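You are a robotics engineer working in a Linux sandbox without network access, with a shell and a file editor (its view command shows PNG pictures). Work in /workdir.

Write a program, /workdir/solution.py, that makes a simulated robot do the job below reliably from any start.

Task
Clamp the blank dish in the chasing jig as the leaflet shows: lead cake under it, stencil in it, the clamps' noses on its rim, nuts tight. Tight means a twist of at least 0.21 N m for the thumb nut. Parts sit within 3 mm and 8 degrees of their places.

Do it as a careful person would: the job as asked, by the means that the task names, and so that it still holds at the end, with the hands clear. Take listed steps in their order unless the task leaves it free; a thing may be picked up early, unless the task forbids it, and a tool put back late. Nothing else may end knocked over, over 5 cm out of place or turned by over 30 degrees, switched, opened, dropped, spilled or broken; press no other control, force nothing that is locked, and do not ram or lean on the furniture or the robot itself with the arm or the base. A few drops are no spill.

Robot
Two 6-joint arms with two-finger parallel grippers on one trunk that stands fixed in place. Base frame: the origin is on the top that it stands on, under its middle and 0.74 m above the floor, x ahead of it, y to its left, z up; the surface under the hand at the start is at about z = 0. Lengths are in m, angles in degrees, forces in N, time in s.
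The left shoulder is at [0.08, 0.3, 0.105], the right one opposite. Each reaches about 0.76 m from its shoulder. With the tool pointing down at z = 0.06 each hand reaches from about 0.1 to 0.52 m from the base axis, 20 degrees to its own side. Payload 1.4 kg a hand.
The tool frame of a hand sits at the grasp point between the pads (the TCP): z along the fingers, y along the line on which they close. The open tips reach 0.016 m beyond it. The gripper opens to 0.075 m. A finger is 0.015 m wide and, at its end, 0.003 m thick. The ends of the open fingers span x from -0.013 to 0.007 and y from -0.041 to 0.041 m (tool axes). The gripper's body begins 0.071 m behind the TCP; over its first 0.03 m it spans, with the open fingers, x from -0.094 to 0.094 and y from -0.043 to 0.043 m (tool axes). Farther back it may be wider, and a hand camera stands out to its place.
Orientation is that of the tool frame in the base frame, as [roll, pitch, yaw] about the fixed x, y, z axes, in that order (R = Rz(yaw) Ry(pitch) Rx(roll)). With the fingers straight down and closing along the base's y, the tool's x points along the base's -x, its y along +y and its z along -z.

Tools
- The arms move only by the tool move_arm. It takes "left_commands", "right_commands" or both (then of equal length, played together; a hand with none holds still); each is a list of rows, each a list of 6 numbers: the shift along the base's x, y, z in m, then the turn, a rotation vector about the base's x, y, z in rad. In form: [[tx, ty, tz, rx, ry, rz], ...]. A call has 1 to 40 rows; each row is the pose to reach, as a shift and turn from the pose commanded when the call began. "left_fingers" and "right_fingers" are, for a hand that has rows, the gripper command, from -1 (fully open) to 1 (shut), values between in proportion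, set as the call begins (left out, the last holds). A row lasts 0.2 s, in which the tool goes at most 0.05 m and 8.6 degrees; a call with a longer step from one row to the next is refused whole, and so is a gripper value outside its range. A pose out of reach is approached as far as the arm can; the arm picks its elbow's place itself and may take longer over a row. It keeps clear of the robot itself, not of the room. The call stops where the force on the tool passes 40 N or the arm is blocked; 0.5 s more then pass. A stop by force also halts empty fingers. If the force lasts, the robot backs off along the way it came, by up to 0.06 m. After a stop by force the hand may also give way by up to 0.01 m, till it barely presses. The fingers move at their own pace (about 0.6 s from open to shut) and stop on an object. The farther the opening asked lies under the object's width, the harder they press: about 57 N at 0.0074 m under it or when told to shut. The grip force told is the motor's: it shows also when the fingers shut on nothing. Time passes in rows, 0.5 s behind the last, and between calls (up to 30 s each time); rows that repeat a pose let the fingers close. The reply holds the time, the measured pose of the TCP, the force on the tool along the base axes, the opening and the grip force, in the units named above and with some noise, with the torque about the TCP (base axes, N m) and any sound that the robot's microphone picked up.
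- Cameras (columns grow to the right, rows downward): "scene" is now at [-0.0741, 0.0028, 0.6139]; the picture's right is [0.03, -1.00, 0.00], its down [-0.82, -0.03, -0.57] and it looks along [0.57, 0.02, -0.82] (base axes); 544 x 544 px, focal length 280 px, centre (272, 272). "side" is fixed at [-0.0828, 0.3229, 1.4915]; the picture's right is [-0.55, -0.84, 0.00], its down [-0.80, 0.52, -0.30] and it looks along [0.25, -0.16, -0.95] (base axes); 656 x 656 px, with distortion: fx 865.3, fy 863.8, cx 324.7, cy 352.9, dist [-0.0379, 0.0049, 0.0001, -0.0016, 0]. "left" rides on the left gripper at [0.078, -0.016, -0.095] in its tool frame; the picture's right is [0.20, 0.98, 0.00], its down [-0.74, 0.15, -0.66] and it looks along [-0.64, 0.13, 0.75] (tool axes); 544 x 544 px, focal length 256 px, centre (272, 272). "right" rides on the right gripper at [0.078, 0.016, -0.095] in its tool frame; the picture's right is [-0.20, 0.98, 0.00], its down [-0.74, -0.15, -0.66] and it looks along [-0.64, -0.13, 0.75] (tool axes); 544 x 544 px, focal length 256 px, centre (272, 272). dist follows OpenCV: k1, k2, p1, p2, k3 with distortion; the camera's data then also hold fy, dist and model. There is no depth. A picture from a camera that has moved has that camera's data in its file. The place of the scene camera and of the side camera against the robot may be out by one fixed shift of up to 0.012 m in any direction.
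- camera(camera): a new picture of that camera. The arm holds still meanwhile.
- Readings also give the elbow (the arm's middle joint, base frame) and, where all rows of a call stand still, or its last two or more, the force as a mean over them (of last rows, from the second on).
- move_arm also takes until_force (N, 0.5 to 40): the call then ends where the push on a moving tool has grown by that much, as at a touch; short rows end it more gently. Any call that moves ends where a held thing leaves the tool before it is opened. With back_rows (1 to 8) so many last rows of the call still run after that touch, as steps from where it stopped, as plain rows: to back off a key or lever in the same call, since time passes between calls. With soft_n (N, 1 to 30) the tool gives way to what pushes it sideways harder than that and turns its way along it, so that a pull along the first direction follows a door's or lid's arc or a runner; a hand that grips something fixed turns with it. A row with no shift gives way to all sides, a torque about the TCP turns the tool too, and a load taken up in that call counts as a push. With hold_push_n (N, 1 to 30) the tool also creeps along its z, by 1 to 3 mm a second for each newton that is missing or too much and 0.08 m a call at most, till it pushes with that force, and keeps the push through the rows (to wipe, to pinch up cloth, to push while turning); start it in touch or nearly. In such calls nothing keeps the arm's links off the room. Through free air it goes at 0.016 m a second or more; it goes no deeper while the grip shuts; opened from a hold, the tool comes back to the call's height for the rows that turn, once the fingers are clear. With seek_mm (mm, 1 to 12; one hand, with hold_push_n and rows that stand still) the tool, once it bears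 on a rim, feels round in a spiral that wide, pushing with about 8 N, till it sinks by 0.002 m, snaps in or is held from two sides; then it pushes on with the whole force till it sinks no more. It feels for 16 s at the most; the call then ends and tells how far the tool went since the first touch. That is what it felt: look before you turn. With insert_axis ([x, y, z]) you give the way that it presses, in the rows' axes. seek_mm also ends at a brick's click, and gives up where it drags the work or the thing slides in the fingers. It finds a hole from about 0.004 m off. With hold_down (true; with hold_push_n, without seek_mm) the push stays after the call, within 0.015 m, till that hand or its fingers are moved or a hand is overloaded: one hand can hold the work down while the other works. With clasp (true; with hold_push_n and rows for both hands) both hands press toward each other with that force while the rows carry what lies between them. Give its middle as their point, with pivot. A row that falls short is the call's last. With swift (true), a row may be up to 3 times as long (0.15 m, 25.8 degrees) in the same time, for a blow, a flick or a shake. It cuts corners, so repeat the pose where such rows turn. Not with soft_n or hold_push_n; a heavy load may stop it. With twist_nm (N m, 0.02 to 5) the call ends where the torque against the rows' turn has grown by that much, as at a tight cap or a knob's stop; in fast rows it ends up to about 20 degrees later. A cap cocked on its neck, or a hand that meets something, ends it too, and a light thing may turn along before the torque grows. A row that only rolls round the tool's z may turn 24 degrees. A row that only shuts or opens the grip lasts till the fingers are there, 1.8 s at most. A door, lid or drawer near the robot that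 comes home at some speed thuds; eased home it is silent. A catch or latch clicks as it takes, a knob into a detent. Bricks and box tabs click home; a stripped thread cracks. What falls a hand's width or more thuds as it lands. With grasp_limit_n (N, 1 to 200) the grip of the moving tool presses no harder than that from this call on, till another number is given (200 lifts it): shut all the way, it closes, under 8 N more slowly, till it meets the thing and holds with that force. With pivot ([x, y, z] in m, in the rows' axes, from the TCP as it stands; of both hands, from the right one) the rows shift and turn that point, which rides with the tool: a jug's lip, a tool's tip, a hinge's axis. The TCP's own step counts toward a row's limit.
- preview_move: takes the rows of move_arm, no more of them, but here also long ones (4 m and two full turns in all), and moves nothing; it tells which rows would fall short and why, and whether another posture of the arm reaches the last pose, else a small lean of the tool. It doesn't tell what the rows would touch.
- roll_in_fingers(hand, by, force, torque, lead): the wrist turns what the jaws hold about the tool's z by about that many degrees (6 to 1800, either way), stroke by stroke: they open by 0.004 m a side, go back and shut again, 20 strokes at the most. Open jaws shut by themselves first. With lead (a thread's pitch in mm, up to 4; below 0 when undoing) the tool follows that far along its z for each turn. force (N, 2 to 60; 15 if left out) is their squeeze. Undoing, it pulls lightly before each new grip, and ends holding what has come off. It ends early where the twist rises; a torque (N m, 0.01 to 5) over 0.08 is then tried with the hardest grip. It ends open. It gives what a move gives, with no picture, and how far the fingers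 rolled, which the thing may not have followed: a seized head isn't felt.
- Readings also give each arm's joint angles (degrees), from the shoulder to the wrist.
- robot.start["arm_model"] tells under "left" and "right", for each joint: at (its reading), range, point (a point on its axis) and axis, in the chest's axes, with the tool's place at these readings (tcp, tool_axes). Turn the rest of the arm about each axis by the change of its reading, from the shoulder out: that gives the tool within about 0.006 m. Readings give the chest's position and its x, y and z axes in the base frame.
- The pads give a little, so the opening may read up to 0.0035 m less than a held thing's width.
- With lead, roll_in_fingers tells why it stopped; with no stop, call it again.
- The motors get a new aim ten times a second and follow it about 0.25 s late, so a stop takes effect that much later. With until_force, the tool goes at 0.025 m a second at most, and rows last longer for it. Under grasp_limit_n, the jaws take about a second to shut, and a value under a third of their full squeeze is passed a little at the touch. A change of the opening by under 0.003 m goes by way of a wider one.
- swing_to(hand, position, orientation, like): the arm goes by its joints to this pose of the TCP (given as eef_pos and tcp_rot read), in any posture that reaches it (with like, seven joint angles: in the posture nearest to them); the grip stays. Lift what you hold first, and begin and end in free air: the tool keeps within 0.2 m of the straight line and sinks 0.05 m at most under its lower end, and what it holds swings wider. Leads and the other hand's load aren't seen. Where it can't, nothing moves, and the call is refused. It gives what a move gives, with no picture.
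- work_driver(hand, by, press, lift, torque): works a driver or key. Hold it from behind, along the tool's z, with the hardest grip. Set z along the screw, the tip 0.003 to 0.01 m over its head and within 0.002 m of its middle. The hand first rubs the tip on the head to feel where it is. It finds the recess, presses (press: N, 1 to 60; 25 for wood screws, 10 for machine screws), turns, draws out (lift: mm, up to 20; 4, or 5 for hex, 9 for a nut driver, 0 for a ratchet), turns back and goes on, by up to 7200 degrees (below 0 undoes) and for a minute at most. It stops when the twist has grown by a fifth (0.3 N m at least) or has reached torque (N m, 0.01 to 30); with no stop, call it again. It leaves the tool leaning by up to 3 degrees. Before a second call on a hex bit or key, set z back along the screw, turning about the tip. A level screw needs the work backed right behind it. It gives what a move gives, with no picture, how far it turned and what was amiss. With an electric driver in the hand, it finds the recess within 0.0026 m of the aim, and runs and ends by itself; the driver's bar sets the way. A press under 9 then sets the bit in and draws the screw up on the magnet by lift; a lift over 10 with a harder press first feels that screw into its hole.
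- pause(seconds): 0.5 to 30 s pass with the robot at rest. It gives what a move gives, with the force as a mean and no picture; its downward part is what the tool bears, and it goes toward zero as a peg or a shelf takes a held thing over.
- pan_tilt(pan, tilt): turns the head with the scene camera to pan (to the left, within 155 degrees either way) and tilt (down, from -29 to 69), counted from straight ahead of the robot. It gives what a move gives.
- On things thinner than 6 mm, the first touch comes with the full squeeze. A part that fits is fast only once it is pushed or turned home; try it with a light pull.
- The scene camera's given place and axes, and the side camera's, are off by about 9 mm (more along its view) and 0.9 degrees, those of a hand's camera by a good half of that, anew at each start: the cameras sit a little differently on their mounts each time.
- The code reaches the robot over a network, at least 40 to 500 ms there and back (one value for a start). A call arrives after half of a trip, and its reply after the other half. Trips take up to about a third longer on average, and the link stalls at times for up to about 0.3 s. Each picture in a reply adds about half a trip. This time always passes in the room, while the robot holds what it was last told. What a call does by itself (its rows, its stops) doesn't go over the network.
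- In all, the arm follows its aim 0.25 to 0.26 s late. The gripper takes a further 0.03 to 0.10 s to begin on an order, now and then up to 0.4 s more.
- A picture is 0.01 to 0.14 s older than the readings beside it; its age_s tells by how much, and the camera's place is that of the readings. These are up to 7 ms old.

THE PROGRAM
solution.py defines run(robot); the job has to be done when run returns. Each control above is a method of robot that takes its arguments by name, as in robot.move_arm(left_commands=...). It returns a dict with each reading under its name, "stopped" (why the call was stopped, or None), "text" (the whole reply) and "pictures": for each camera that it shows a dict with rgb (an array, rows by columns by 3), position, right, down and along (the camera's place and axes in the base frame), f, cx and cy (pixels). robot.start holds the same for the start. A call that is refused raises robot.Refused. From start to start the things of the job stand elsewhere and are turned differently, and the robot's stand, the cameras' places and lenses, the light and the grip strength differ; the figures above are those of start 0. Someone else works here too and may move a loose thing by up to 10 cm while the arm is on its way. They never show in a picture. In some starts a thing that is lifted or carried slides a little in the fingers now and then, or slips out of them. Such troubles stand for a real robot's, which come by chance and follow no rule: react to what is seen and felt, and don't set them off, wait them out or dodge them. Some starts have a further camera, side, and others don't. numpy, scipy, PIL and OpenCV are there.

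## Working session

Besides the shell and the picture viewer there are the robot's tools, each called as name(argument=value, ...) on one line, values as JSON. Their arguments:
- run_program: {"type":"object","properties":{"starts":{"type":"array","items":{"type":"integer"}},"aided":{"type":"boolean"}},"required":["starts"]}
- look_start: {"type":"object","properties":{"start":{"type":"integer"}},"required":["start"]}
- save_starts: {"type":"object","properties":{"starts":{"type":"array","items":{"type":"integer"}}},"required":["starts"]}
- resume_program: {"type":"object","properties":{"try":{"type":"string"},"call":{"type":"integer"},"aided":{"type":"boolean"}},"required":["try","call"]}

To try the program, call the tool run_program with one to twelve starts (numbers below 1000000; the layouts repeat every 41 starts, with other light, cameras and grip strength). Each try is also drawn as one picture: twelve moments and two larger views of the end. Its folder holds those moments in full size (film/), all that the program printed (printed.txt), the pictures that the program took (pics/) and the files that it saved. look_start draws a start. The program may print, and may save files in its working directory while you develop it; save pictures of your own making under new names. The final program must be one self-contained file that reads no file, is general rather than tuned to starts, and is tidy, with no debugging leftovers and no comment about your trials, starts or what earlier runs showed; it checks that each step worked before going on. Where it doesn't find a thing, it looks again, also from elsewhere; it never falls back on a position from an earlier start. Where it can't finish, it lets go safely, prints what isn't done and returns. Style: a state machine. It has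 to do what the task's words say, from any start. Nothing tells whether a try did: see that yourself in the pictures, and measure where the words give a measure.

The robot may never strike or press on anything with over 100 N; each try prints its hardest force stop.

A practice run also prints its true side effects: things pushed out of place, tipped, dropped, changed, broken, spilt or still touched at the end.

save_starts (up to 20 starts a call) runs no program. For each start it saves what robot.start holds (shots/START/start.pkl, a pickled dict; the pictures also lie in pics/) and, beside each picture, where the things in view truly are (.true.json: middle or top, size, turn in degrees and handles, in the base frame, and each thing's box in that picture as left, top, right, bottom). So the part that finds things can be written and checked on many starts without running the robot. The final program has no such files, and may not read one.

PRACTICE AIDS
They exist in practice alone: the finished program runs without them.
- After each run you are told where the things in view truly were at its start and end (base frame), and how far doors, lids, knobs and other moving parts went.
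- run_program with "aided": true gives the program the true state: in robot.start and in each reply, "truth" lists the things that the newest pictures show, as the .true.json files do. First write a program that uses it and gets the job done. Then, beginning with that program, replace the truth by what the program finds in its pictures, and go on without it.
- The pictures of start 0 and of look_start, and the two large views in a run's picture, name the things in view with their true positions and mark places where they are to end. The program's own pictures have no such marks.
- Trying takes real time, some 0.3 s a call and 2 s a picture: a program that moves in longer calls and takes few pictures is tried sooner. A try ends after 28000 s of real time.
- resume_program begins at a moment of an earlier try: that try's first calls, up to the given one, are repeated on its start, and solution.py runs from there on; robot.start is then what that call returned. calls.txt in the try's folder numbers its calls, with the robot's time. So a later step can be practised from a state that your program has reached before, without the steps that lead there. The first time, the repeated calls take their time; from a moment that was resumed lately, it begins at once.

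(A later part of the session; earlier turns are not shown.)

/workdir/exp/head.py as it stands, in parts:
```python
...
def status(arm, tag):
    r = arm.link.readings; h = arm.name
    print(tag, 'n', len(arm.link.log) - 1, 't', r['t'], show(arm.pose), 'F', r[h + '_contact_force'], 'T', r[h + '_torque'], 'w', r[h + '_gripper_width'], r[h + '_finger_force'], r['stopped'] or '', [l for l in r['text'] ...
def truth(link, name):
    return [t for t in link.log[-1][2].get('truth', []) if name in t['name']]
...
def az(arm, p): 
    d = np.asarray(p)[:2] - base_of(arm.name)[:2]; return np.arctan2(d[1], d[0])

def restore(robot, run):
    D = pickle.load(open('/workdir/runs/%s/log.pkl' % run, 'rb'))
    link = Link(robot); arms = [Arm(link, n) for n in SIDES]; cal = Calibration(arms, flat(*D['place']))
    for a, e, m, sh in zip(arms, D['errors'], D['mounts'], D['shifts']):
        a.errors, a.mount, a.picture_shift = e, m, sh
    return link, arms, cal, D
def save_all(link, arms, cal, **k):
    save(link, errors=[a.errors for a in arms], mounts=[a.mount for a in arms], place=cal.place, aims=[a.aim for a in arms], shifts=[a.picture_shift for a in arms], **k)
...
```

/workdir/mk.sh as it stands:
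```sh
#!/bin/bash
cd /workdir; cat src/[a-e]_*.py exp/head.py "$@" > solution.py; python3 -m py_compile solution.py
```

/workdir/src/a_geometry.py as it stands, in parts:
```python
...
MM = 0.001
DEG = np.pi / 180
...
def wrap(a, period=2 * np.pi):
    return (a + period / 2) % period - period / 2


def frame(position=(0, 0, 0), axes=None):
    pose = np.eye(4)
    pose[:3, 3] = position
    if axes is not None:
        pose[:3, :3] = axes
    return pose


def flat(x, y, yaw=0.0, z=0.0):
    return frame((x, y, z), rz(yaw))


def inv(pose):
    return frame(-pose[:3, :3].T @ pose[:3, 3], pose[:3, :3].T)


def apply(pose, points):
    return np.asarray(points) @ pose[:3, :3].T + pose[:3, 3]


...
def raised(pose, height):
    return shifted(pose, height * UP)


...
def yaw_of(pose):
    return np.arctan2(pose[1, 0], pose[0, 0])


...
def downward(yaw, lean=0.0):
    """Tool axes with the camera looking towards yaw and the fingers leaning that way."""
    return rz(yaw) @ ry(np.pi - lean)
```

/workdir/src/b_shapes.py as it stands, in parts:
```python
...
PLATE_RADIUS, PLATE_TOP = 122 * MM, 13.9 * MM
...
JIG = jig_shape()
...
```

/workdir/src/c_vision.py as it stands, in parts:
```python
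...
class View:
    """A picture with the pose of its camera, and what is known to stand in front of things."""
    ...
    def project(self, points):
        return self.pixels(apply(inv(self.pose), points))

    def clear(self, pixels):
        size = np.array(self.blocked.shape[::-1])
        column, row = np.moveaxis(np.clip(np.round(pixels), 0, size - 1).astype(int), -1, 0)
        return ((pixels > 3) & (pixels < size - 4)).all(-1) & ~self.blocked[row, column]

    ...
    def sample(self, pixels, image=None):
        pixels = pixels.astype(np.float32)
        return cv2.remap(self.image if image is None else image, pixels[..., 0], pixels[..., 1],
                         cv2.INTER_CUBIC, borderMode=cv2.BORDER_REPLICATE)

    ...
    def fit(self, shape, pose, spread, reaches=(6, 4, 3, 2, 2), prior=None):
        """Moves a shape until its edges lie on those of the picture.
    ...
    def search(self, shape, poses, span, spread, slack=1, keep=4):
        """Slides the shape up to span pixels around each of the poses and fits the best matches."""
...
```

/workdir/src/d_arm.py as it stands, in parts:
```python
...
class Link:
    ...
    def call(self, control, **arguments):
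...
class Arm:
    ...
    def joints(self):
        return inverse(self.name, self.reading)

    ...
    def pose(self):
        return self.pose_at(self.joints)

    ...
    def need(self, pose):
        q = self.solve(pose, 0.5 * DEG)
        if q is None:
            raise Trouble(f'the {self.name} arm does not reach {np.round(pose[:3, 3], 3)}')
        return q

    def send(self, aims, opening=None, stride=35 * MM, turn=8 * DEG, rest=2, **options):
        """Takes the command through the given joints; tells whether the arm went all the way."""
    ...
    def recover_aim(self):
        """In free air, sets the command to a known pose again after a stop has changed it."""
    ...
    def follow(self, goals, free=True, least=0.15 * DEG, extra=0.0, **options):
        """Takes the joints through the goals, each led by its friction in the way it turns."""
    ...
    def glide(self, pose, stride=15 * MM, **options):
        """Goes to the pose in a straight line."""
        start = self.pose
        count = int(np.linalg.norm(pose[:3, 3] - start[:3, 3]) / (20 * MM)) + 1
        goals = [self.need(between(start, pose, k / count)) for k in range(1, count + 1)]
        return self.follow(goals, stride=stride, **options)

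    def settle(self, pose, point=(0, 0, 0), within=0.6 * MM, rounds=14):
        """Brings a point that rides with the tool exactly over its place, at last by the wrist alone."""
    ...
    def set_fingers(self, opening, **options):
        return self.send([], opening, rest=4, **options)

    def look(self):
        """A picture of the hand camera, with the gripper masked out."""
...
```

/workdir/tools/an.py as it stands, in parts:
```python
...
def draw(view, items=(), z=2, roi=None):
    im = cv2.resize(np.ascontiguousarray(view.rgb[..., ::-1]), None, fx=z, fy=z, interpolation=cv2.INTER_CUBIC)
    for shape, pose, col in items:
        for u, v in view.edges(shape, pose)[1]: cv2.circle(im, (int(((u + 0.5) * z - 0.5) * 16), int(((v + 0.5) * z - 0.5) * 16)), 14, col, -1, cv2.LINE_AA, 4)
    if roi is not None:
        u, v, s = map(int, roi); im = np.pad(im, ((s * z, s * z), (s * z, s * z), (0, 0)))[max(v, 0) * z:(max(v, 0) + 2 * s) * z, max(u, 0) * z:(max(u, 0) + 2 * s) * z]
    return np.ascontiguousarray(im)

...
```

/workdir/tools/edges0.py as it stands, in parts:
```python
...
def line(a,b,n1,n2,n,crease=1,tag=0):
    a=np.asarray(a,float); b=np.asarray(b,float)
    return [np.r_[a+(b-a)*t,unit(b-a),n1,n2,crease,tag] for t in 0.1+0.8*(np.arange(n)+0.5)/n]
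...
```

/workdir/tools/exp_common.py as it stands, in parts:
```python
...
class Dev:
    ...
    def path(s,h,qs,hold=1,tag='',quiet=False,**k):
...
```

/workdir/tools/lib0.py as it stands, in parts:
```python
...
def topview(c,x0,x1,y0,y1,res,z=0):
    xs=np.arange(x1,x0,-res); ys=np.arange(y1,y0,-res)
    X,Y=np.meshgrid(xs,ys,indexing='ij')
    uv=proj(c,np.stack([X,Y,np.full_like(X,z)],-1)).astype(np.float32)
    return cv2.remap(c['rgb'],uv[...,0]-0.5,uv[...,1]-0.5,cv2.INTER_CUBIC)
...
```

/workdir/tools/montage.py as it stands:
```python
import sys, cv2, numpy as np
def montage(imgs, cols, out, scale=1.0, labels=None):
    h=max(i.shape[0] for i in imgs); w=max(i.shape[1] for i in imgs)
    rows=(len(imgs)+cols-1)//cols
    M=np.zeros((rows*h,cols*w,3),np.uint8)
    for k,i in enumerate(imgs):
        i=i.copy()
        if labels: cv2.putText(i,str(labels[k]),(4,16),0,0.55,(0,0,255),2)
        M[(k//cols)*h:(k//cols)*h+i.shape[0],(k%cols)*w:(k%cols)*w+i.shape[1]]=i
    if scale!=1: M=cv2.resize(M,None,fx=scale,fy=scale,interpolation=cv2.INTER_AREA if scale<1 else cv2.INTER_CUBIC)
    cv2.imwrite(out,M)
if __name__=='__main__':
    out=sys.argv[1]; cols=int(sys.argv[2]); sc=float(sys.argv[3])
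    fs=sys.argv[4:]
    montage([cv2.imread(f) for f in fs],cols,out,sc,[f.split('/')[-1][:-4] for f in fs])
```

View /workdir/v/a.png

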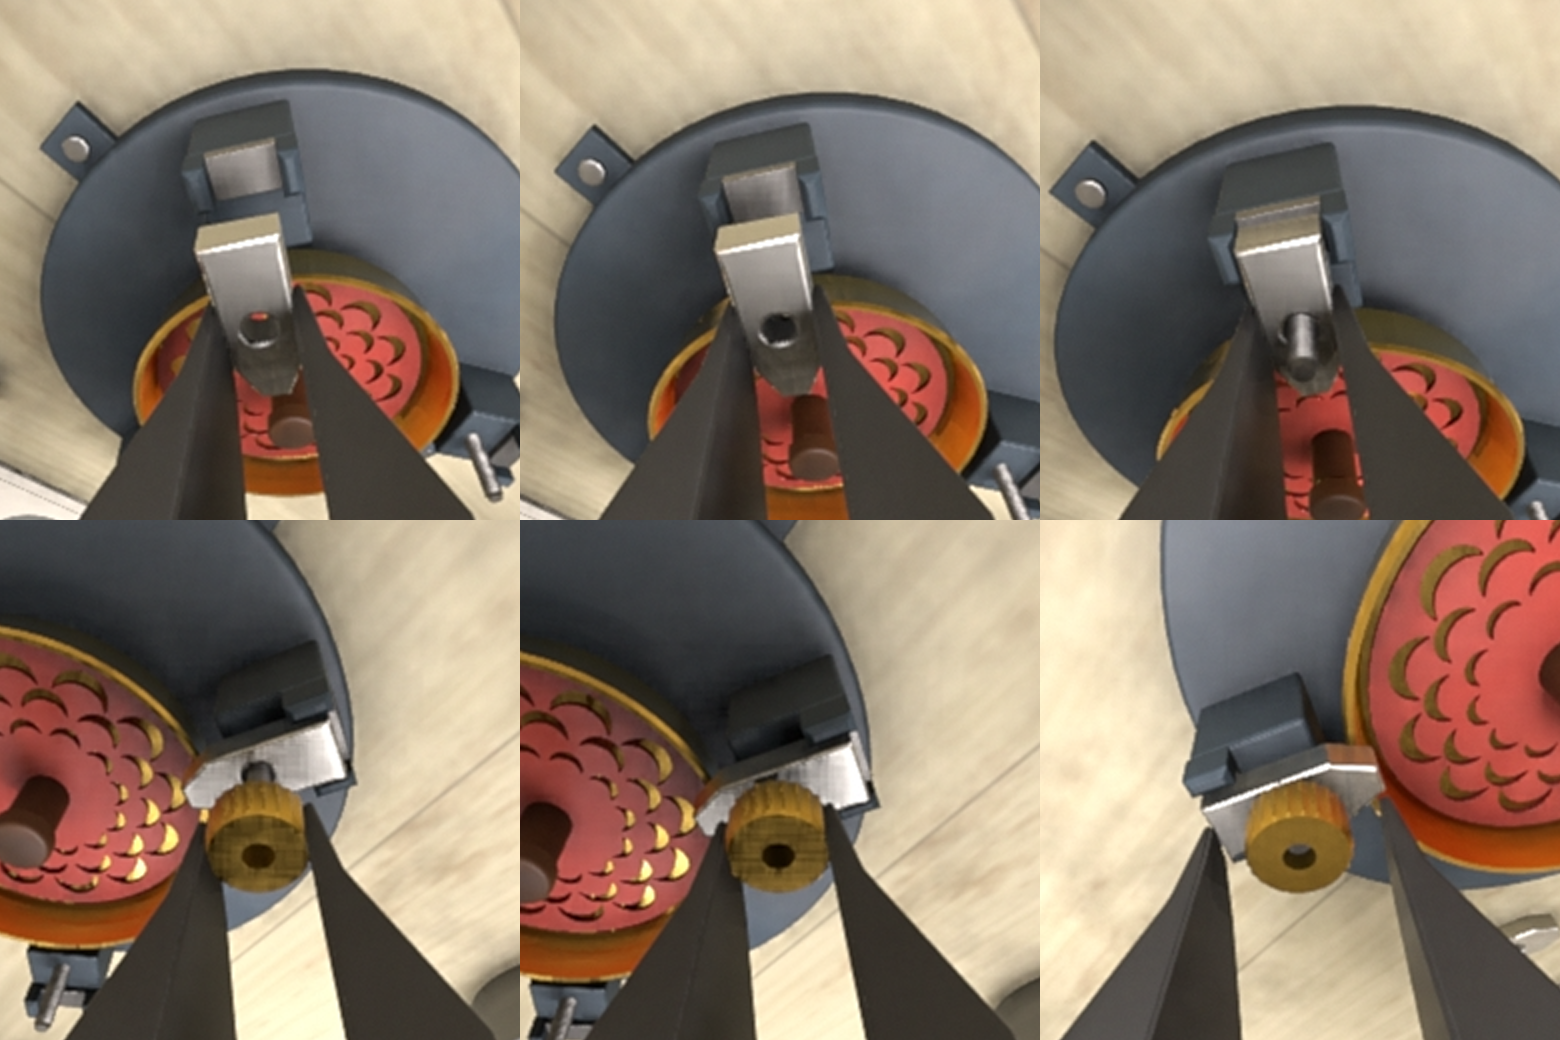

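```bash
cd /workdir; tail -1 runs/010_start0/calls.txt; cat > exp/x3.py <<'E'
def run(robot):
    link, arms, cal, D = restore(robot, '010_start0'); left, right = arms; arm = right
    for a, aim in zip(arms, D['aims']): a.aim = aim
    try:
        N = flat(0.2925, -0.0475, 0, 0.094)
        arm.follow([arm.need(frame(N[:3, 3], downward(az(arm, N[:3, 3]) + a * DEG))) for a in (-60, -30, 0)]); status(arm, 'mid')
        arm.settle(frame(N[:3, 3], downward(az(arm, N[:3, 3])))); status(arm, 'mid')
        for k in range(8):
            r = link.call('roll_in_fingers', hand='right', by=540, force=15, torque=0.4, lead=1.0); status(arm, 'roll')
            arm.look(); print([(t['centre'], t['yaw'], t['tilt']) for t in truth(link, 'nut') if t['centre'][2] > 0.05])
    finally:
        save_all(link, arms, cal)
E
./mk.sh exp/x3.py
```

```text
204 391.7 s camera
```

resume_program(try="010_start0", call=204, aided=true)

```text
start 0: the program ran to its end; ended at 572 s after 21 calls; force stops 0; side effects: blank dish is still touched; scale stencil is still touched; strap clamp is still touched; chasing jig is still touched; picture: runs/011_start0/film.png
truly, at the start (base frame, m): lead cake middle [0.123, 0.148, 0.007], turned -20.0 degrees; blank dish middle [0.301, 0.239, 0.016], turned -6.0 degrees; scale stencil middle [0.441, 0.428, 0.018], turned 103.0 degrees; strap clamp middle [0.436, -0.465, 0.006], turned 40.0 degrees; strap clamp middle [0.478, -0.076, 0.006], turned -109.0 degrees; strap clamp middle [0.383, -0.237, 0.006], turned 84.0 degrees; thumb nut middle [0.226, -0.182, 0.008], turned -37.0 degrees; thumb nut middle [0.153, -0.165, 0.008], turned -178.0 degrees; thumb nut middle [0.367, -0.3, 0.008], turned 92.0 degrees; jig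 leaflet middle [0.642, -0.009, 0.133], turned -89.0 degrees
truly, at the end (base frame, m): blank dish middle [0.345, 0.016, 0.045], turned -112.0 degrees; scale stencil middle [0.344, 0.01, 0.056], turned 15.0 degrees; strap clamp middle [0.436, -0.465, 0.006], turned 40.0 degrees; strap clamp middle [0.478, -0.076, 0.006], turned -109.0 degrees; strap clamp middle [0.29, -0.047, 0.06], turned -117.0 degrees; thumb nut middle [0.291, -0.046, 0.082], turned 150.0 degrees; thumb nut middle [0.153, -0.165, 0.008], turned -178.0 degrees; thumb nut middle [0.367, -0.3, 0.008], turned 92.0 degrees; jig leaflet middle [0.642, -0.009, 0.133], turned -89.0 degrees
mid n 1 t 395.9 [292.3 -48.8  93.7] [-179.8   -0.2 -132.7] F [-6.9, -7.6, -3.2] T [0.04, -0.06, -0.11] w 0.0443 0.1  
    settled 4 [0.2 0.2 0.7] [-0.2 -0.2  0.2]
mid n 5 t 402.0 [292.3 -47.7  93.3] [ 179.7    0.1 -132.8] F [0.7, 0.7, 0.5] T [0.01, -0.1, 0.01] w 0.0443 0.1  
roll n 6 t 473.8 [285.8 -50.   56.9] [-176.7   -0.4  102.2] F [-0.5, 1.0, 3.2] T [-0.02, -0.02, 0.04] w 0.0749 0.1  ['fingers rolled: 110.0', 'strokes: 5']
[([0.291, -0.046, 0.082], 150.0, 0)]
roll n 8 t 491.5 [286.  -44.6  57.1] [-177.4   -2.1  103.9] F [4.7, 3.8, 1.9] T [0.15, -0.11, 0.23] w 0.055 13.3 the grip shut on nothing ['fingers rolled: 0.0', 'strokes: 0', 'stopped: the grip shut on nothing']
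[([0.291, -0.046, 0.082], 150.0, 0)]
roll n 10 t 494.6 [283.2 -44.   58.1] [-178.8   -2.4  107.4] F [2.4, 4.1, 0.6] T [0.1, -0.23, 0.22] w 0.051 18.0 the jaws are shut, and hold nothing ['fingers rolled: 0.0', 'strokes: 0', 'stopped: the jaws are shut, and hold nothing']
[([0.291, -0.046, 0.082], 150.0, 0)]
roll n 12 t 497.5 [283.2 -44.   58.3] [-179.1   -2.5  107.5] F [3.9, 5.0, 1.8] T [0.11, -0.15, 0.18] w 0.0511 17.8 the jaws are shut, and hold nothing ['fingers rolled: 0.0', 'strokes: 0', 'stopped: the jaws are shut, and hold nothing']
[([0.291, -0.046, 0.082], 150.0, 0)]
roll n 14 t 525.4 [282.4 -39.   55.1] [-179.    -3.1  104.1] F [4.9, 4.2, 1.6] T [0.09, -0.03, 0.15] w 0.051 9.2 the grip shut on nothing ['fingers rolled: 1.0', 'strokes: 1', 'stopped: the grip shut on nothing']
[([0.291, -0.046, 0.082], 150.0, 0)]
roll n 16 t 565.7 [284.6 -35.5  45.8] [-179.6   -4.   104.5] F [-2.5, -1.7, 3.6] T [0.01, -0.15, 0.17] w 0.0573 10.2 the grip shut on nothing ['fingers rolled: 0.0', 'strokes: 0', 'stopped: the grip shut on nothing']
[([0.291, -0.046, 0.082], 150.0, 0)]
roll n 18 t 568.5 [280.5 -35.2  45.9] [179.9  -4.  107.9] F [0.0, -0.9, 2.7] T [0.13, -0.11, 0.26] w 0.0513 17.6 the jaws are shut, and hold nothing ['fingers rolled: 0.0', 'strokes: 0', 'stopped: the jaws are shut, and hold nothing']
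[([0.291, -0.046, 0.082], 150.0, 0)]
roll n 20 t 571.5 [280.6 -35.4  45.9] [179.8  -4.  108. ] F [3.9, 1.6, 4.1] T [0.09, -0.01, 0.13] w 0.051 19.7 the jaws are shut, and hold nothing ['fingers rolled: 0.0', 'strokes: 0', 'stopped: the jaws are shut, and hold nothing']
[([0.291, -0.046, 0.082], 150.0, 0)]
```

```bash
cd /workdir; cat > exp/x3.py <<'E'
def run(robot):
    global VERBOSE
    VERBOSE = 0
    link, arms, cal, D = restore(robot, '010_start0'); left, right = arms; arm = right
    for a, aim in zip(arms, D['aims']): a.aim = aim
    try:
        N = np.array([0.292, -0.047, 0.089]); a0 = az(arm, N)
        def at(a): return frame(N, downward(a0 + a * DEG))
        def lag(tag):
            r = link.readings; print(tag, 'n', len(link.log) - 1, 't', r['t'], np.round(arm.pose[:3, 3] * 1e3, 1), 'q6 %.1f' % (arm.joints[5] / DEG), 'lag', np.round((arm.aim - arm.joints) / DEG, 1), 'T', r['right_torque'], 'w', r['right_gripper_width'], r['stopped'] or '', [l for l in r['text'].split('\n') if 'sound' in l or 'hear' in l] or '')
        for k in range(16):
            arm.recover_aim()
            now = wrap(yaw_of(arm.pose) + np.pi - a0) / DEG
            arm.follow([arm.need(at(a)) for a in np.linspace(now, 100, 15)[1:]], opening=0.046)
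            arm.settle(at(100), within=0.8 * MM)
            arm.set_fingers(0); lag('shut')
            ok = arm.follow([arm.need(at(a)) for a in np.linspace(100, -100, 27)[1:]], free=False, twist_nm=0.35); lag('turn')
            if not ok:
                print(link.readings['text'][-300:])
                arm.look(); print([(t['centre'], t['yaw'], t['tilt']) for t in truth(link, 'nut') if t['centre'][2] > 0.05])
                now = wrap(yaw_of(arm.pose) + np.pi - a0) / DEG
                if now > -60:
                    for j in range(1, 14):
                        q = arm.need(at(now - 3 * j)); arm.send([q + arm.bias]); lag('more %d' % (3 * j))
                        if j % 4 == 1: arm.look(); print([(t['centre'], t['yaw'], t['tilt']) for t in truth(link, 'nut') + truth(link, 'dish') if t['centre'][2] > 0.03])
                    arm.follow([arm.joints], free=False); arm.set_fingers(0.046); break
            arm.follow([arm.joints], free=False)
            arm.set_fingers(0.046)
            if k % 3 == 0: arm.look(); print([(t['centre'], t['yaw'], t['tilt']) for t in truth(link, 'nut') if t['centre'][2] > 0.05])
        arm.glide(raised(arm.pose, 0.04))
    finally:
        save_all(link, arms, cal)
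E
./mk.sh exp/x3.py
```

```text
(no output)
```

resume_program(try="010_start0", call=204, aided=true)

```text
start 0: the program ran to its end; ended at 697 s after 98 calls; force stops 0; side effects: none; picture: runs/012_start0/film.png
truly, at the start (base frame, m): lead cake middle [0.123, 0.148, 0.007], turned -20.0 degrees; blank dish middle [0.301, 0.239, 0.016], turned -6.0 degrees; scale stencil middle [0.441, 0.428, 0.018], turned 103.0 degrees; strap clamp middle [0.436, -0.465, 0.006], turned 40.0 degrees; strap clamp middle [0.478, -0.076, 0.006], turned -109.0 degrees; strap clamp middle [0.383, -0.237, 0.006], turned 84.0 degrees; thumb nut middle [0.226, -0.182, 0.008], turned -37.0 degrees; thumb nut middle [0.153, -0.165, 0.008], turned -178.0 degrees; thumb nut middle [0.367, -0.3, 0.008], turned 92.0 degrees; jig leaflet middle [0.642, -0.009, 0.133], turned -89.0 degrees
truly, at the end (base frame, m): blank dish middle [0.337, 0.029, 0.041], turned -85.0 degrees; scale stencil middle [0.339, 0.027, 0.052], turned 40.0 degrees; strap clamp middle [0.436, -0.465, 0.006], turned 40.0 degrees; strap clamp middle [0.478, -0.076, 0.006], turned -109.0 degrees; strap clamp middle [0.291, -0.047, 0.062], turned -120.0 degrees; thumb nut middle [0.291, -0.046, 0.075], turned 8.0 degrees; thumb nut middle [0.153, -0.165, 0.008], turned -178.0 degrees; thumb nut middle [0.367, -0.3, 0.008], turned 92.0 degrees; jig leaflet middle [0.642, -0.009, 0.133], turned -89.0 degrees
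2] T [-0.1, -0.08, 0.27] w 0.0251  
[([0.291, -0.046, 0.076], 63.0, 0)]
shut n 76 t 661.7 [293.  -46.9  88.7] q6 -93.9 lag [ 0.2 -1.6  0.9 -0.7  0.2 -0.4] T [-0.33, 0.29, -0.11] w 0.0268  
turn n 77 t 668.4 [304.5 -32.2  88. ] q6 2.6 lag [ 0.1 -0.4  0.  -0.3  0.  -0. ] T [-0.07, 0.02, -0.07] w 0.0 stopped in row 22 (right hand): the held thing left the tool; the commanded pose is now the measured one 
ht joints allow a turn about the tool's z of: [120.0, -120.0]
chest position: [0.0001, -0.0001, 0.1051]
chest axes: [[1.0, 0.0, 0.0], [0.0, 1.0, 0.0], [0.0, 0.0, 1.0]]
head pan, tilt: [1.9, 55.2]
stopped in row 22 (right hand): the held thing left the tool; the commanded pose is now the measured one
[([0.291, -0.046, 0.075], 8.0, 1)]
more 3 n 79 t 670.5 [304.2 -33.9  88.1] q6 3.3 lag [-0.  -0.3  0.2  3.8  0.4  2.1] T [0.08, 0.04, 0.06] w 0.0  
[([0.291, -0.046, 0.075], 8.0, 1), ([0.337, 0.029, 0.041], -85.0, 1)]
more 6 n 81 t 672.5 [304.9 -35.1  88.1] q6 5.5 lag [-0.2 -0.3  0.3  3.7 -0.2  2.6] T [0.05, 0.01, 0.1] w 0.0  
more 9 n 82 t 673.9 [305.  -35.6  88.1] q6 8.2 lag [-0.3 -0.3  0.3  3.6 -0.6  2.6] T [0.07, 0.04, 0.09] w 0.0  
more 12 n 83 t 675.4 [305.3 -35.8  88. ] q6 10.8 lag [-0.2 -0.6  0.6  3.4 -0.6  2.6] T [0.07, 0.0, 0.05] w 0.0  
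more 15 n 84 t 676.9 [305.4 -36.1  87.9] q6 13.6 lag [-0.2 -0.7  0.8  3.2 -0.6  2.5] T [0.03, -0.08, 0.03] w 0.0  
[([0.291, -0.046, 0.075], 8.0, 1), ([0.337, 0.029, 0.041], -85.0, 1)]
more 18 n 86 t 678.9 [305.4 -36.3  88. ] q6 16.1 lag [-0.2 -0.9  1.1  2.9 -0.6  2.7] T [0.05, -0.01, 0.06] w 0.0  
more 21 n 87 t 680.4 [305.6 -36.6  88. ] q6 19.1 lag [-0.1 -1.1  1.3  2.6 -0.6  2.4] T [0.06, -0.01, 0.08] w 0.0  
more 24 n 88 t 681.9 [305.9 -36.8  87.9] q6 21.5 lag [-0.1 -1.3  1.5  2.5 -0.6  2.7] T [-0.01, -0.08, 0.07] w 0.0  
more 27 n 89 t 683.3 [306.2 -37.1  87.6] q6 24.3 lag [-0.  -1.3  1.6  2.5 -0.5  2.6] T [-0.01, 0.03, 0.07] w 0.0  
[([0.291, -0.046, 0.075], 8.0, 1), ([0.337, 0.029, 0.041], -85.0, 1)]
more 30 n 91 t 685.5 [306.2 -37.2  87.2] q6 27.0 lag [-0.  -1.6  1.8  2.2 -0.5  2.6] T [0.1, -0.01, 0.07] w 0.0  
more 33 n 92 t 686.9 [306.  -37.2  87. ] q6 29.7 lag [-0.  -1.7  1.9  2.2 -0.5  2.6] T [0.0, 0.05, 0.07] w 0.0  
more 36 n 93 t 688.4 [306.7 -37.7  87. ] q6 32.1 lag [ 0.1 -1.5  1.7  2.4 -0.4  2.9] T [0.0, -0.04, 0.08] w 0.0  
more 39 n 94 t 689.9 [306.5 -37.7  86.9] q6 34.9 lag [ 0.1 -1.7  1.9  2.3 -0.4  2.8] T [0.03, 0.03, 0.04] w 0.0  
[([0.291, -0.046, 0.075], 8.0, 1), ([0.337, 0.029, 0.041], -85.0, 1)]
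```

```bash
cd /workdir; head -c 5000 runs/012_start0/printed.txt | cut -c1-170
```

```text
shut n 8 t 411.3 [293.5 -47.   88.5] q6 -93.7 lag [ 0.5 -0.4  0.  -0.5  0.4 -0. ] T [-0.03, 0.2, -0.01] w 0.0253  
turn n 9 t 420.6 [289.8 -46.1  86.5] q6 91.7 lag [-0.3 -1.7  0.4 -0.3  0.1  0.8] T [-0.55, 0.38, 0.12] w 0.0253  
[([0.291, -0.046, 0.082], 59.0, 0)]
shut n 15 t 435.9 [291.8 -46.8  89.4] q6 -94.3 lag [ 0.  -0.3 -0.   0.7 -0.5 -0.6] T [-0.04, 0.06, -0.08] w 0.0273  
turn n 16 t 445.5 [290.8 -46.9  87.6] q6 91.4 lag [-0.1 -1.7  0.8 -0.6 -0.2  1.1] T [-0.18, -0.16, 0.09] w 0.0273  
shut n 24 t 465.2 [292.5 -46.7  88.4] q6 -93.9 lag [ 0.5 -0.2 -0.3 -0.2  0.6 -0. ] T [0.04, 0.12, -0.02] w 0.0258  
turn n 25 t 474.9 [290.3 -46.6  86.8] q6 91.2 lag [-0.1 -1.9  0.7 -0.6  0.1  1.3] T [0.07, -0.17, 0.12] w 0.0255  
shut n 31 t 491.1 [291.5 -46.2  88.7] q6 -94.0 lag [ 0.1 -0.2 -0.2  0.1 -0.4  0. ] T [-0.26, 0.2, -0.04] w 0.0271  
turn n 32 t 500.6 [290.8 -47.4  87. ] q6 91.3 lag [-0.  -1.7  0.5 -0.6 -0.1  1.2] T [-0.22, 0.08, 0.09] w 0.0271  
[([0.291, -0.046, 0.08], 177.0, 0)]
shut n 38 t 516.0 [292.5 -47.   88.2] q6 -93.9 lag [ 0.2 -0.4 -0.   0.5 -0.5  0.1] T [-0.02, -0.03, -0.03] w 0.0261  
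turn n 39 t 524.5 [290.4 -46.4  86.9] q6 91.4 lag [-0.  -1.9  0.7 -0.6  0.1  1.1] T [-0.17, 0.08, 0.11] w 0.0259  
shut n 43 t 537.8 [292.5 -46.9  89.6] q6 -94.4 lag [ 0.2 -1.4  0.7 -0.6  0.2 -0. ] T [-0.23, 0.24, -0.1] w 0.0267  
turn n 44 t 546.8 [290.4 -46.8  87.6] q6 91.3 lag [-0.1 -1.5  0.7 -0.6 -0.1  1.2] T [-0.02, -0.17, 0.15] w 0.0264  
shut n 49 t 561.6 [292.2 -46.8  87.7] q6 -94.0 lag [ 0.2 -0.4 -0.   0.  -0.4  0.1] T [-0.1, 0.03, -0.03] w 0.0268  
turn n 50 t 571.5 [290.7 -47.   86.2] q6 91.5 lag [ 0.  -1.8  0.5 -0.5  0.1  1.1] T [-0.16, 0.06, 0.12] w 0.0267  
[([0.291, -0.046, 0.078], -61.0, 0)]
shut n 56 t 586.9 [291.5 -46.9  88.6] q6 -94.1 lag [ 0.1 -0.3 -0.   0.3 -0.4  0.1] T [-0.08, 0.02, -0.02] w 0.0252  
turn n 57 t 596.8 [290.7 -47.   86.9] q6 91.2 lag [-0.1 -1.7  0.6 -0.5 -0.   1.4] T [0.22, -0.4, 0.09] w 0.0252  
shut n 64 t 614.8 [292.5 -47.   87.4] q6 -93.7 lag [ 0.2 -1.7 -0.2  0.6  0.7  0.1] T [-0.04, 0.17, 0.01] w 0.0266  
turn n 65 t 624.7 [290.7 -46.9  85.5] q6 91.7 lag [-0.1 -2.   0.5 -0.4 -0.1  0.9] T [-0.43, 0.1, 0.07] w 0.0266  
shut n 70 t 639.5 [292.3 -46.6  89.8] q6 -93.7 lag [ 0.  -0.3 -0.1 -0.5 -0.7  0.1] T [0.03, -0.09, 0.07] w 0.0262  
turn n 71 t 648.0 [290.  -45.9  88.4] q6 90.4 lag [-0.  -1.5  0.5 -0.3  0.3  2.2] T [-0.1, -0.08, 0.27] w 0.0251  
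[([0.291, -0.046, 0.076], 63.0, 0)]
shut n 76 t 661.7 [293.  -46.9  88.7] q6 -93.9 lag [ 0.2 -1.6  0.9 -0.7  0.2 -0.4] T [-0.33, 0.29, -0.11] w 0.0268  
turn n 77 t 668.4 [304.5 -32.2  88. ] q6 2.6 lag [ 0.1 -0.4  0.  -0.3  0.  -0. ] T [-0.07, 0.02, -0.07] w 0.0 stopped in row 22 (right hand): the held thing left the tool
ht joints allow a turn about the tool's z of: [120.0, -120.0]
chest position: [0.0001, -0.0001, 0.1051]
chest axes: [[1.0, 0.0, 0.0], [0.0, 1.0, 0.0], [0.0, 0.0, 1.0]]
head pan, tilt: [1.9, 55.2]
stopped in row 22 (right hand): the held thing left the tool; the commanded pose is now the measured one
[([0.291, -0.046, 0.075], 8.0, 1)]
more 3 n 79 t 670.5 [304.2 -33.9  88.1] q6 3.3 lag [-0.  -0.3  0.2  3.8  0.4  2.1] T [0.08, 0.04, 0.06] w 0.0  
[([0.291, -0.046, 0.075], 8.0, 1), ([0.337, 0.029, 0.041], -85.0, 1)]
more 6 n 81 t 672.5 [304.9 -35.1  88.1] q6 5.5 lag [-0.2 -0.3  0.3  3.7 -0.2  2.6] T [0.05, 0.01, 0.1] w 0.0  
more 9 n 82 t 673.9 [305.  -35.6  88.1] q6 8.2 lag [-0.3 -0.3  0.3  3.6 -0.6  2.6] T [0.07, 0.04, 0.09] w 0.0  
more 12 n 83 t 675.4 [305.3 -35.8  88. ] q6 10.8 lag [-0.2 -0.6  0.6  3.4 -0.6  2.6] T [0.07, 0.0, 0.05] w 0.0  
more 15 n 84 t 676.9 [305.4 -36.1  87.9] q6 13.6 lag [-0.2 -0.7  0.8  3.2 -0.6  2.5] T [0.03, -0.08, 0.03] w 0.0  
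[([0.291, -0.046, 0.075], 8.0, 1), ([0.337, 0.029, 0.041], -85.0, 1)]
more 18 n 86 t 678.9 [305.4 -36.3  88. ] q6 16.1 lag [-0.2 -0.9  1.1  2.9 -0.6  2.7] T [0.05, -0.01, 0.06] w 0.0  
more 21 n 87 t 680.4 [305.6 -36.6  88. ] q6 19.1 lag [-0.1 -1.1  1.3  2.6 -0.6  2.4] T [0.06, -0.01, 0.08] w 0.0  
more 24 n 88 t 681.9 [305.9 -36.8  87.9] q6 21.5 lag [-0.1 -1.3  1.5  2.5 -0.6  2.7] T [-0.01, -0.08, 0.07] w 0.0  
more 27 n 89 t 683.3 [306.2 -37.1  87.6] q6 24.3 lag [-0.  -1.3  1.6  2.5 -0.5  2.6] T [-0.01, 0.03, 0.07] w 0.0  
[([0.291, -0.046, 0.075], 8.0, 1), ([0.337, 0.029, 0.041], -85.0, 1)]
more 30 n 91 t 685.5 [306.2 -37.2  87.2] q6 27.0 lag [-0.  -1.6  1.8  2.2 -0.5  2.6] T [0.1, -0.01, 0.07] w 0.0  
more 33 n 92 t 686.9 [306.  -37.2  87. ] q6 29.7 lag [-0.  -1.7  1.9  2.2 -0.5  2.6] T [0.0, 0.05, 0.07] w 0.0  
more 36 n 93 t 688.4 [306.7 -37.7  87. ] q6 32.1 lag [ 0.1 -1.5  1.7  2.4 -0.4  2.9] T [0.0, -0.04, 0.08] w 0.0  
more 39 n 94 t 689.9 [306.5 -37.7  86.9] q6 34.9 lag [ 0.1 -1.7  1.9  2.3 -0.4  2.8] T [0.03, 0.03, 0.04] w 0.0  
[([0.291, -0.046, 0.075], 8.0, 1), ([0.337, 0.029, 0.041], -85.0, 1)]
```

```bash
cd /workdir; cat > exp/x3.py <<'E'
def run(robot):
    global VERBOSE
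    VERBOSE = 0
    link, arms, cal, D = restore(robot, '012_start0'); left, right = arms; arm = right
    try:
        N = np.array([0.2915, -0.047, 0.089]); a0 = az(arm, N)
        def at(a): return frame(N, downward(a0 + a * DEG)) @ frame((0.003, 0, 0))
        def lag(tag):
            r = link.readings; arm.look(); print(tag, np.round(apply(arm.pose, (-0.003, 0, 0)) * 1e3, 1), 'yaw %.1f' % (wrap(yaw_of(arm.pose) + np.pi - a0) / DEG), 'lag', np.round((arm.aim - arm.joints) / DEG, 1), 'T', r['right_torque'][2], 'w', r['right_gripper_width'], r['stopped'] or '', [l for l in r['text'].split('\n') if 'sound' in l or 'hear' in l] or '', [(t['yaw'], t['tilt']) for t in truth(link, 'nut') if t['centre'][2] > 0.05])
        arm.aim_known = False; arm.recover_aim()
        arm.follow([arm.need(at(a)) for a in np.linspace(-100, 100, 15)[1:]], opening=0.046)
        arm.settle(at(100), (-0.003, 0, 0), within=0.8 * MM)
        arm.set_fingers(0); lag('shut')
        for a in np.arange(94, -40, -6):
            ok = arm.follow([arm.need(at(a))], free=False); lag('%d' % a)
            if not ok: break
        arm.follow([arm.joints], free=False); lag('relax')
        arm.set_fingers(0.046); lag('open')
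        arm.glide(raised(arm.pose, 0.04))
    finally:
        save_all(link, arms, cal)
E
./mk.sh exp/x3.py; sed -n '274,282p' runs/012_start0/calls.txt
```

```text
274 639.5 s move_arm
275 648.0 s move_arm
276 649.5 s move_arm
277 651.3 s move_arm
278 651.6 s camera
279 659.9 s move_arm
280 661.7 s move_arm
281 668.4 s move_arm
282 668.8 s camera
```

resume_program(try="012_start0", call=277, aided=true)

```text
start 0: the program ran to its end; ended at 729 s after 58 calls; force stops 0; side effects: none; picture: runs/013_start0/film.png
truly, at the start (base frame, m): lead cake middle [0.123, 0.148, 0.007], turned -20.0 degrees; blank dish middle [0.301, 0.239, 0.016], turned -6.0 degrees; scale stencil middle [0.441, 0.428, 0.018], turned 103.0 degrees; strap clamp middle [0.436, -0.465, 0.006], turned 40.0 degrees; strap clamp middle [0.478, -0.076, 0.006], turned -109.0 degrees; strap clamp middle [0.383, -0.237, 0.006], turned 84.0 degrees; thumb nut middle [0.226, -0.182, 0.008], turned -37.0 degrees; thumb nut middle [0.153, -0.165, 0.008], turned -178.0 degrees; thumb nut middle [0.367, -0.3, 0.008], turned 92.0 degrees; jig leaflet middle [0.642, -0.009, 0.133], turned -89.0 degrees
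truly, at the end (base frame, m): blank dish middle [0.337, 0.029, 0.041], turned -85.0 degrees; scale stencil middle [0.339, 0.028, 0.052], turned 40.0 degrees; strap clamp middle [0.436, -0.465, 0.006], turned 40.0 degrees; strap clamp middle [0.478, -0.076, 0.006], turned -109.0 degrees; strap clamp middle [0.291, -0.047, 0.062], turned -120.0 degrees; thumb nut middle [0.291, -0.046, 0.076], turned 15.0 degrees; thumb nut middle [0.153, -0.165, 0.008], turned -178.0 degrees; thumb nut middle [0.367, -0.3, 0.008], turned 92.0 degrees; jig leaflet middle [0.642, -0.009, 0.133], turned -89.0 degrees
-0.5 -0.1] T 0.03 w 0.0266   [(63.0, 0)]
94 [291.5 -46.5  86.9] yaw 96.2 lag [ 0.4  0.8 -1.2  0.7  0.7  2.7] T 0.33 w 0.0266   [(60.0, 0)]
88 [292.1 -47.7  86.9] yaw 89.3 lag [ 0.1  0.7 -1.1  0.6 -0.3  1.9] T 0.15 w 0.0266   [(57.0, 0)]
82 [292.2 -48.6  86.8] yaw 82.6 lag [-0.   0.7 -1.1  0.7 -1.4  1. ] T 0.02 w 0.0257   [(57.0, 0)]
76 [293.3 -49.2  86.6] yaw 78.2 lag [-0.3  0.6 -1.1  0.4 -1.3  2.8] T 0.32 w 0.0252   [(57.0, 0)]
70 [293.2 -48.9  86.6] yaw 72.8 lag [-0.5  0.8 -1.4 -0.1 -1.4  3.3] T 0.47 w 0.0252   [(52.0, 0)]
64 [292.8 -49.5  86.6] yaw 67.6 lag [-0.5  0.9 -1.5  0.6 -1.3  4. ] T 0.56 w 0.0252   [(47.0, 0)]
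58 [292.5 -49.6  86.6] yaw 61.8 lag [-0.5  1.  -1.7  0.7 -1.2  4.2] T 0.5 w 0.0252   [(42.0, 0)]
52 [292.3 -49.6  86.8] yaw 56.1 lag [-0.6  0.9 -1.5  0.5 -1.2  4.4] T 0.64 w 0.0252   [(36.0, 0)]
46 [292.2 -49.1  86.8] yaw 50.7 lag [-0.7  0.7 -1.3 -0.6 -1.2  4.9] T 0.74 w 0.0253   [(32.0, 0)]
40 [292.  -49.3  86.6] yaw 45.7 lag [-0.8  0.8 -1.5 -0.3 -1.2  5.8] T 0.87 w 0.0253   [(28.0, 0)]
34 [291.8 -49.6  86.6] yaw 40.0 lag [-0.8  0.7 -1.3 -0.5 -1.1  6.1] T 0.92 w 0.0256   [(24.0, 0)]
28 [292.1 -48.5  86.6] yaw 34.5 lag [-0.9  0.8 -1.3 -0.9 -0.9  6.5] T 1.02 w 0.0259   [(23.0, 0)]
22 [291.5 -49.3  86.5] yaw 28.3 lag [-0.9  1.  -1.6 -0.1 -0.9  6.4] T 0.97 w 0.0264   [(21.0, 0)]
16 [291.  -49.6  86.5] yaw 20.7 lag [-0.7  1.  -1.7 -0.1 -0.7  4.9] T 0.73 w 0.0271   [(18.0, 0)]
10 [289.8 -51.6  86.6] yaw 12.8 lag [-0.5  1.  -1.7  0.3 -0.2  3.2] T 0.51 w 0.0271   [(18.0, 0)]
4 [288.4 -51.8  86.5] yaw 5.8 lag [-0.4  1.  -1.8 -1.1 -0.5  2.4] T 0.3 w 0.0265   [(17.0, 0)]
-2 [286.7 -52.6  86.6] yaw -1.6 lag [-0.4 -0.2 -1.9 -1.3 -0.1  1. ] T 0.12 w 0.0257   [(17.0, 0)]
-8 [286.  -52.8  86.7] yaw -5.2 lag [-0.7 -0.3 -1.7 -1.7  0.1  3.1] T 0.46 w 0.0253   [(17.0, 0)]
-14 [286.3 -51.9  86.7] yaw -9.8 lag [-0.9 -1.5 -1.4 -1.7  0.   4.4] T 0.7 w 0.0253   [(17.0, 0)]
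-20 [285.2 -51.8  87. ] yaw -14.3 lag [-1.2 -1.7 -1.  -2.1 -0.3  5.4] T 0.87 w 0.0253   [(17.0, 0)]
-26 [283.4 -51.9  86.7] yaw -20.4 lag [-1.2 -1.7  0.5 -2.2 -0.5  5.4] T 0.83 w 0.026   [(16.0, 1)]
-32 [282.1 -51.7  86.6] yaw -27.3 lag [-1.4 -1.7  0.5 -2.3  0.5  4.3] T 0.67 w 0.0263   [(15.0, 1)]
-38 [279.4 -49.9  86.6] yaw -36.2 lag [-1.1 -1.7  0.3 -2.5  1.   1.7] T 0.24 w 0.0254   [(15.0, 1)]
relax [278.1 -49.8  86.5] yaw -36.2 lag [-0.1 -0.3  0.1 -0.3  0.1 -0.2] T 0.0 w 0.0254   [(15.0, 1)]
open [277.7 -49.8  86.6] yaw -36.1 lag [-0.2 -0.2  0.  -0.3  0.1 -0.1] T 0.01 w 0.0466   [(15.0, 1)]
```

```bash
cd /workdir; python3 - <<'E'
import sys; sys.path.insert(0,'tools')
from lib0 import *
from montage import montage
s=pickle.load(open('shots/0/start.pkl','rb'))
L=pickle.load(open('runs/005_start0/log.pkl','rb'))
P=[r['pictures'] for n,k,r,_,_ in L if n in('camera:scene','camera:side')]
ims=[]
for c in (P[0]['scene'],P[1]['side']):
    im=topview(c,-0.15,0.85,-0.5,0.5,0.00125)[...,::-1].copy()
    for x in np.arange(-0.1,0.85,0.1): cv2.line(im,(0,int((0.85-x)/0.00125)),(800,int((0.85-x)/0.00125)),(0,0,255) if abs(x)<1e-6 else (255,128,0),1)
    for y in np.arange(-0.4,0.5,0.1): cv2.line(im,(int((0.5-y)/0.00125),0),(int((0.5-y)/0.00125),800),(0,0,255) if abs(y)<1e-6 else (255,128,0),1)
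    ims.append(im)
montage(ims,2,'v/a.png')
E
```

```text
(no output)
```

View /workdir/v/a.png

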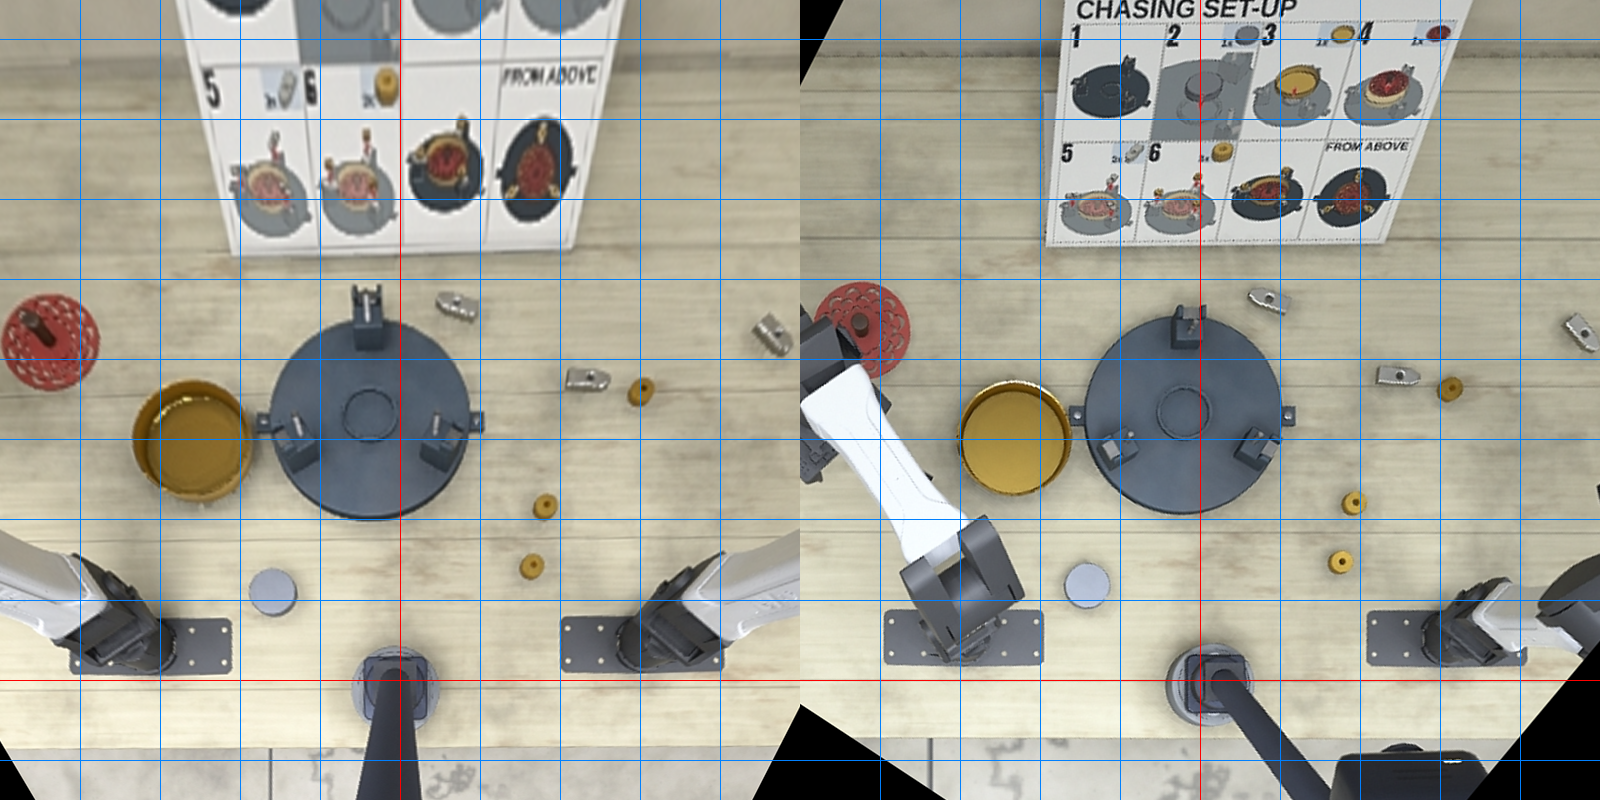

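```bash
cd /workdir; cat > tools/t9.py <<'E'
import sys; sys.path.insert(0,'tools')
from an import *
import json
def overhead(view, xs, ys, z):
    grid = np.stack(np.broadcast_arrays(xs[:, None], ys[None], z), -1)
    pixels = view.project(grid)
    return view.sample(pixels), view.clear(pixels)
def find_jig(view):
    xs, ys = np.arange(-0.05, 0.75, 0.005), np.arange(-0.7, 0.7, 0.005)
    image, known = overhead(view, xs, ys, PLATE_TOP)
    tone = np.log(np.maximum(image, 0) + 4)
    blue, light = tone[..., 2] - tone[..., 0], tone.mean(2)
    table = known & (light > np.median(light[known]))
    like = np.clip((blue - np.median(blue[table]) - 0.3) / 0.15, 0, 1) * (light < np.median(light[table]) - 0.4)
    disc = cv2.getStructuringElement(cv2.MORPH_ELLIPSE, (49, 49)).astype(np.float32)
    score = cv2.filter2D((like * known).astype(np.float32), -1, disc / disc.sum(), borderType=cv2.BORDER_CONSTANT)
    i, j = np.unravel_index(score.argmax(), score.shape)
    return view.search(JIG, [flat(xs[i], ys[j], a * DEG) for a in range(-60, 61, 6)], 10, (20 * MM, 20 * MM, 3 * MM, 0.5 * DEG, 0.5 * DEG, 6 * DEG), 1, 6), score.max()
OUT = {}; ims = []
for st in range(31):
    s = pickle.load(open(f'shots/{st}/start.pkl', 'rb')); res = []
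    for cam in ('scene', 'side'):
        view = View(s['pictures'][cam]); fit, sc = find_jig(view); res.append(fit)
        if cam == 'scene': ims.append(draw(view, [(JIG, fit.pose, (0, 255, 0))], 2, (*view.project(fit.pose[:3, 3]), 55)))
    th = {}
    for cam in ('scene', 'side', 'left', 'right'):
        for t in json.load(open(f'shots/{st}/pics/000_{cam}.true.json'))['things']: th[(t['name'], tuple(t['centre']))] = t
    leaf = [t for t in th.values() if 'leaflet' in t['name']][0]
    best = max(res, key=lambda f: f.quality).pose; J = flat(best[0, 3], best[1, 3], yaw_of(best))
    OUT[st] = dict(J=J, things=list(th.values()), leaf=leaf)
    print(st, *['%s %.0f q%.2f |' % (np.round(f.pose[:2, 3] * 1e3), yaw_of(f.pose) / DEG, f.quality) for f in res], 'leaf', np.round(apply(inv(J), leaf['centre'])[:2] * 1e3), round(leaf['yaw'] + 90 - yaw_of(J) / DEG), len(th))
pickle.dump(OUT, open('v/layouts.pkl', 'wb'))
montage(ims, 8, 'v/a.png', 1, list(range(31)))
E
python3 tools/t9.py
```

```text
0 [318.  37.] 0 q0.71 | [328.  25.] 0 q0.81 | leaf [314. -34.] 1 10
1 [335. 131.] -45 q0.86 | [329. 133.] -45 q0.80 | leaf [293. -50.] 4 10Traceback (most recent call last):
  File "/workdir/tools/t9.py", line 28, in <module>
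    leaf = [t for t in th.values() if 'leaflet' in t['name']][0]
           ~~~~~~~~~~~~~~~~~~~~~~~~~~~~~~~~~~~~~~~~~~~~~~~~~~^^^
IndexError: list index out of range
```

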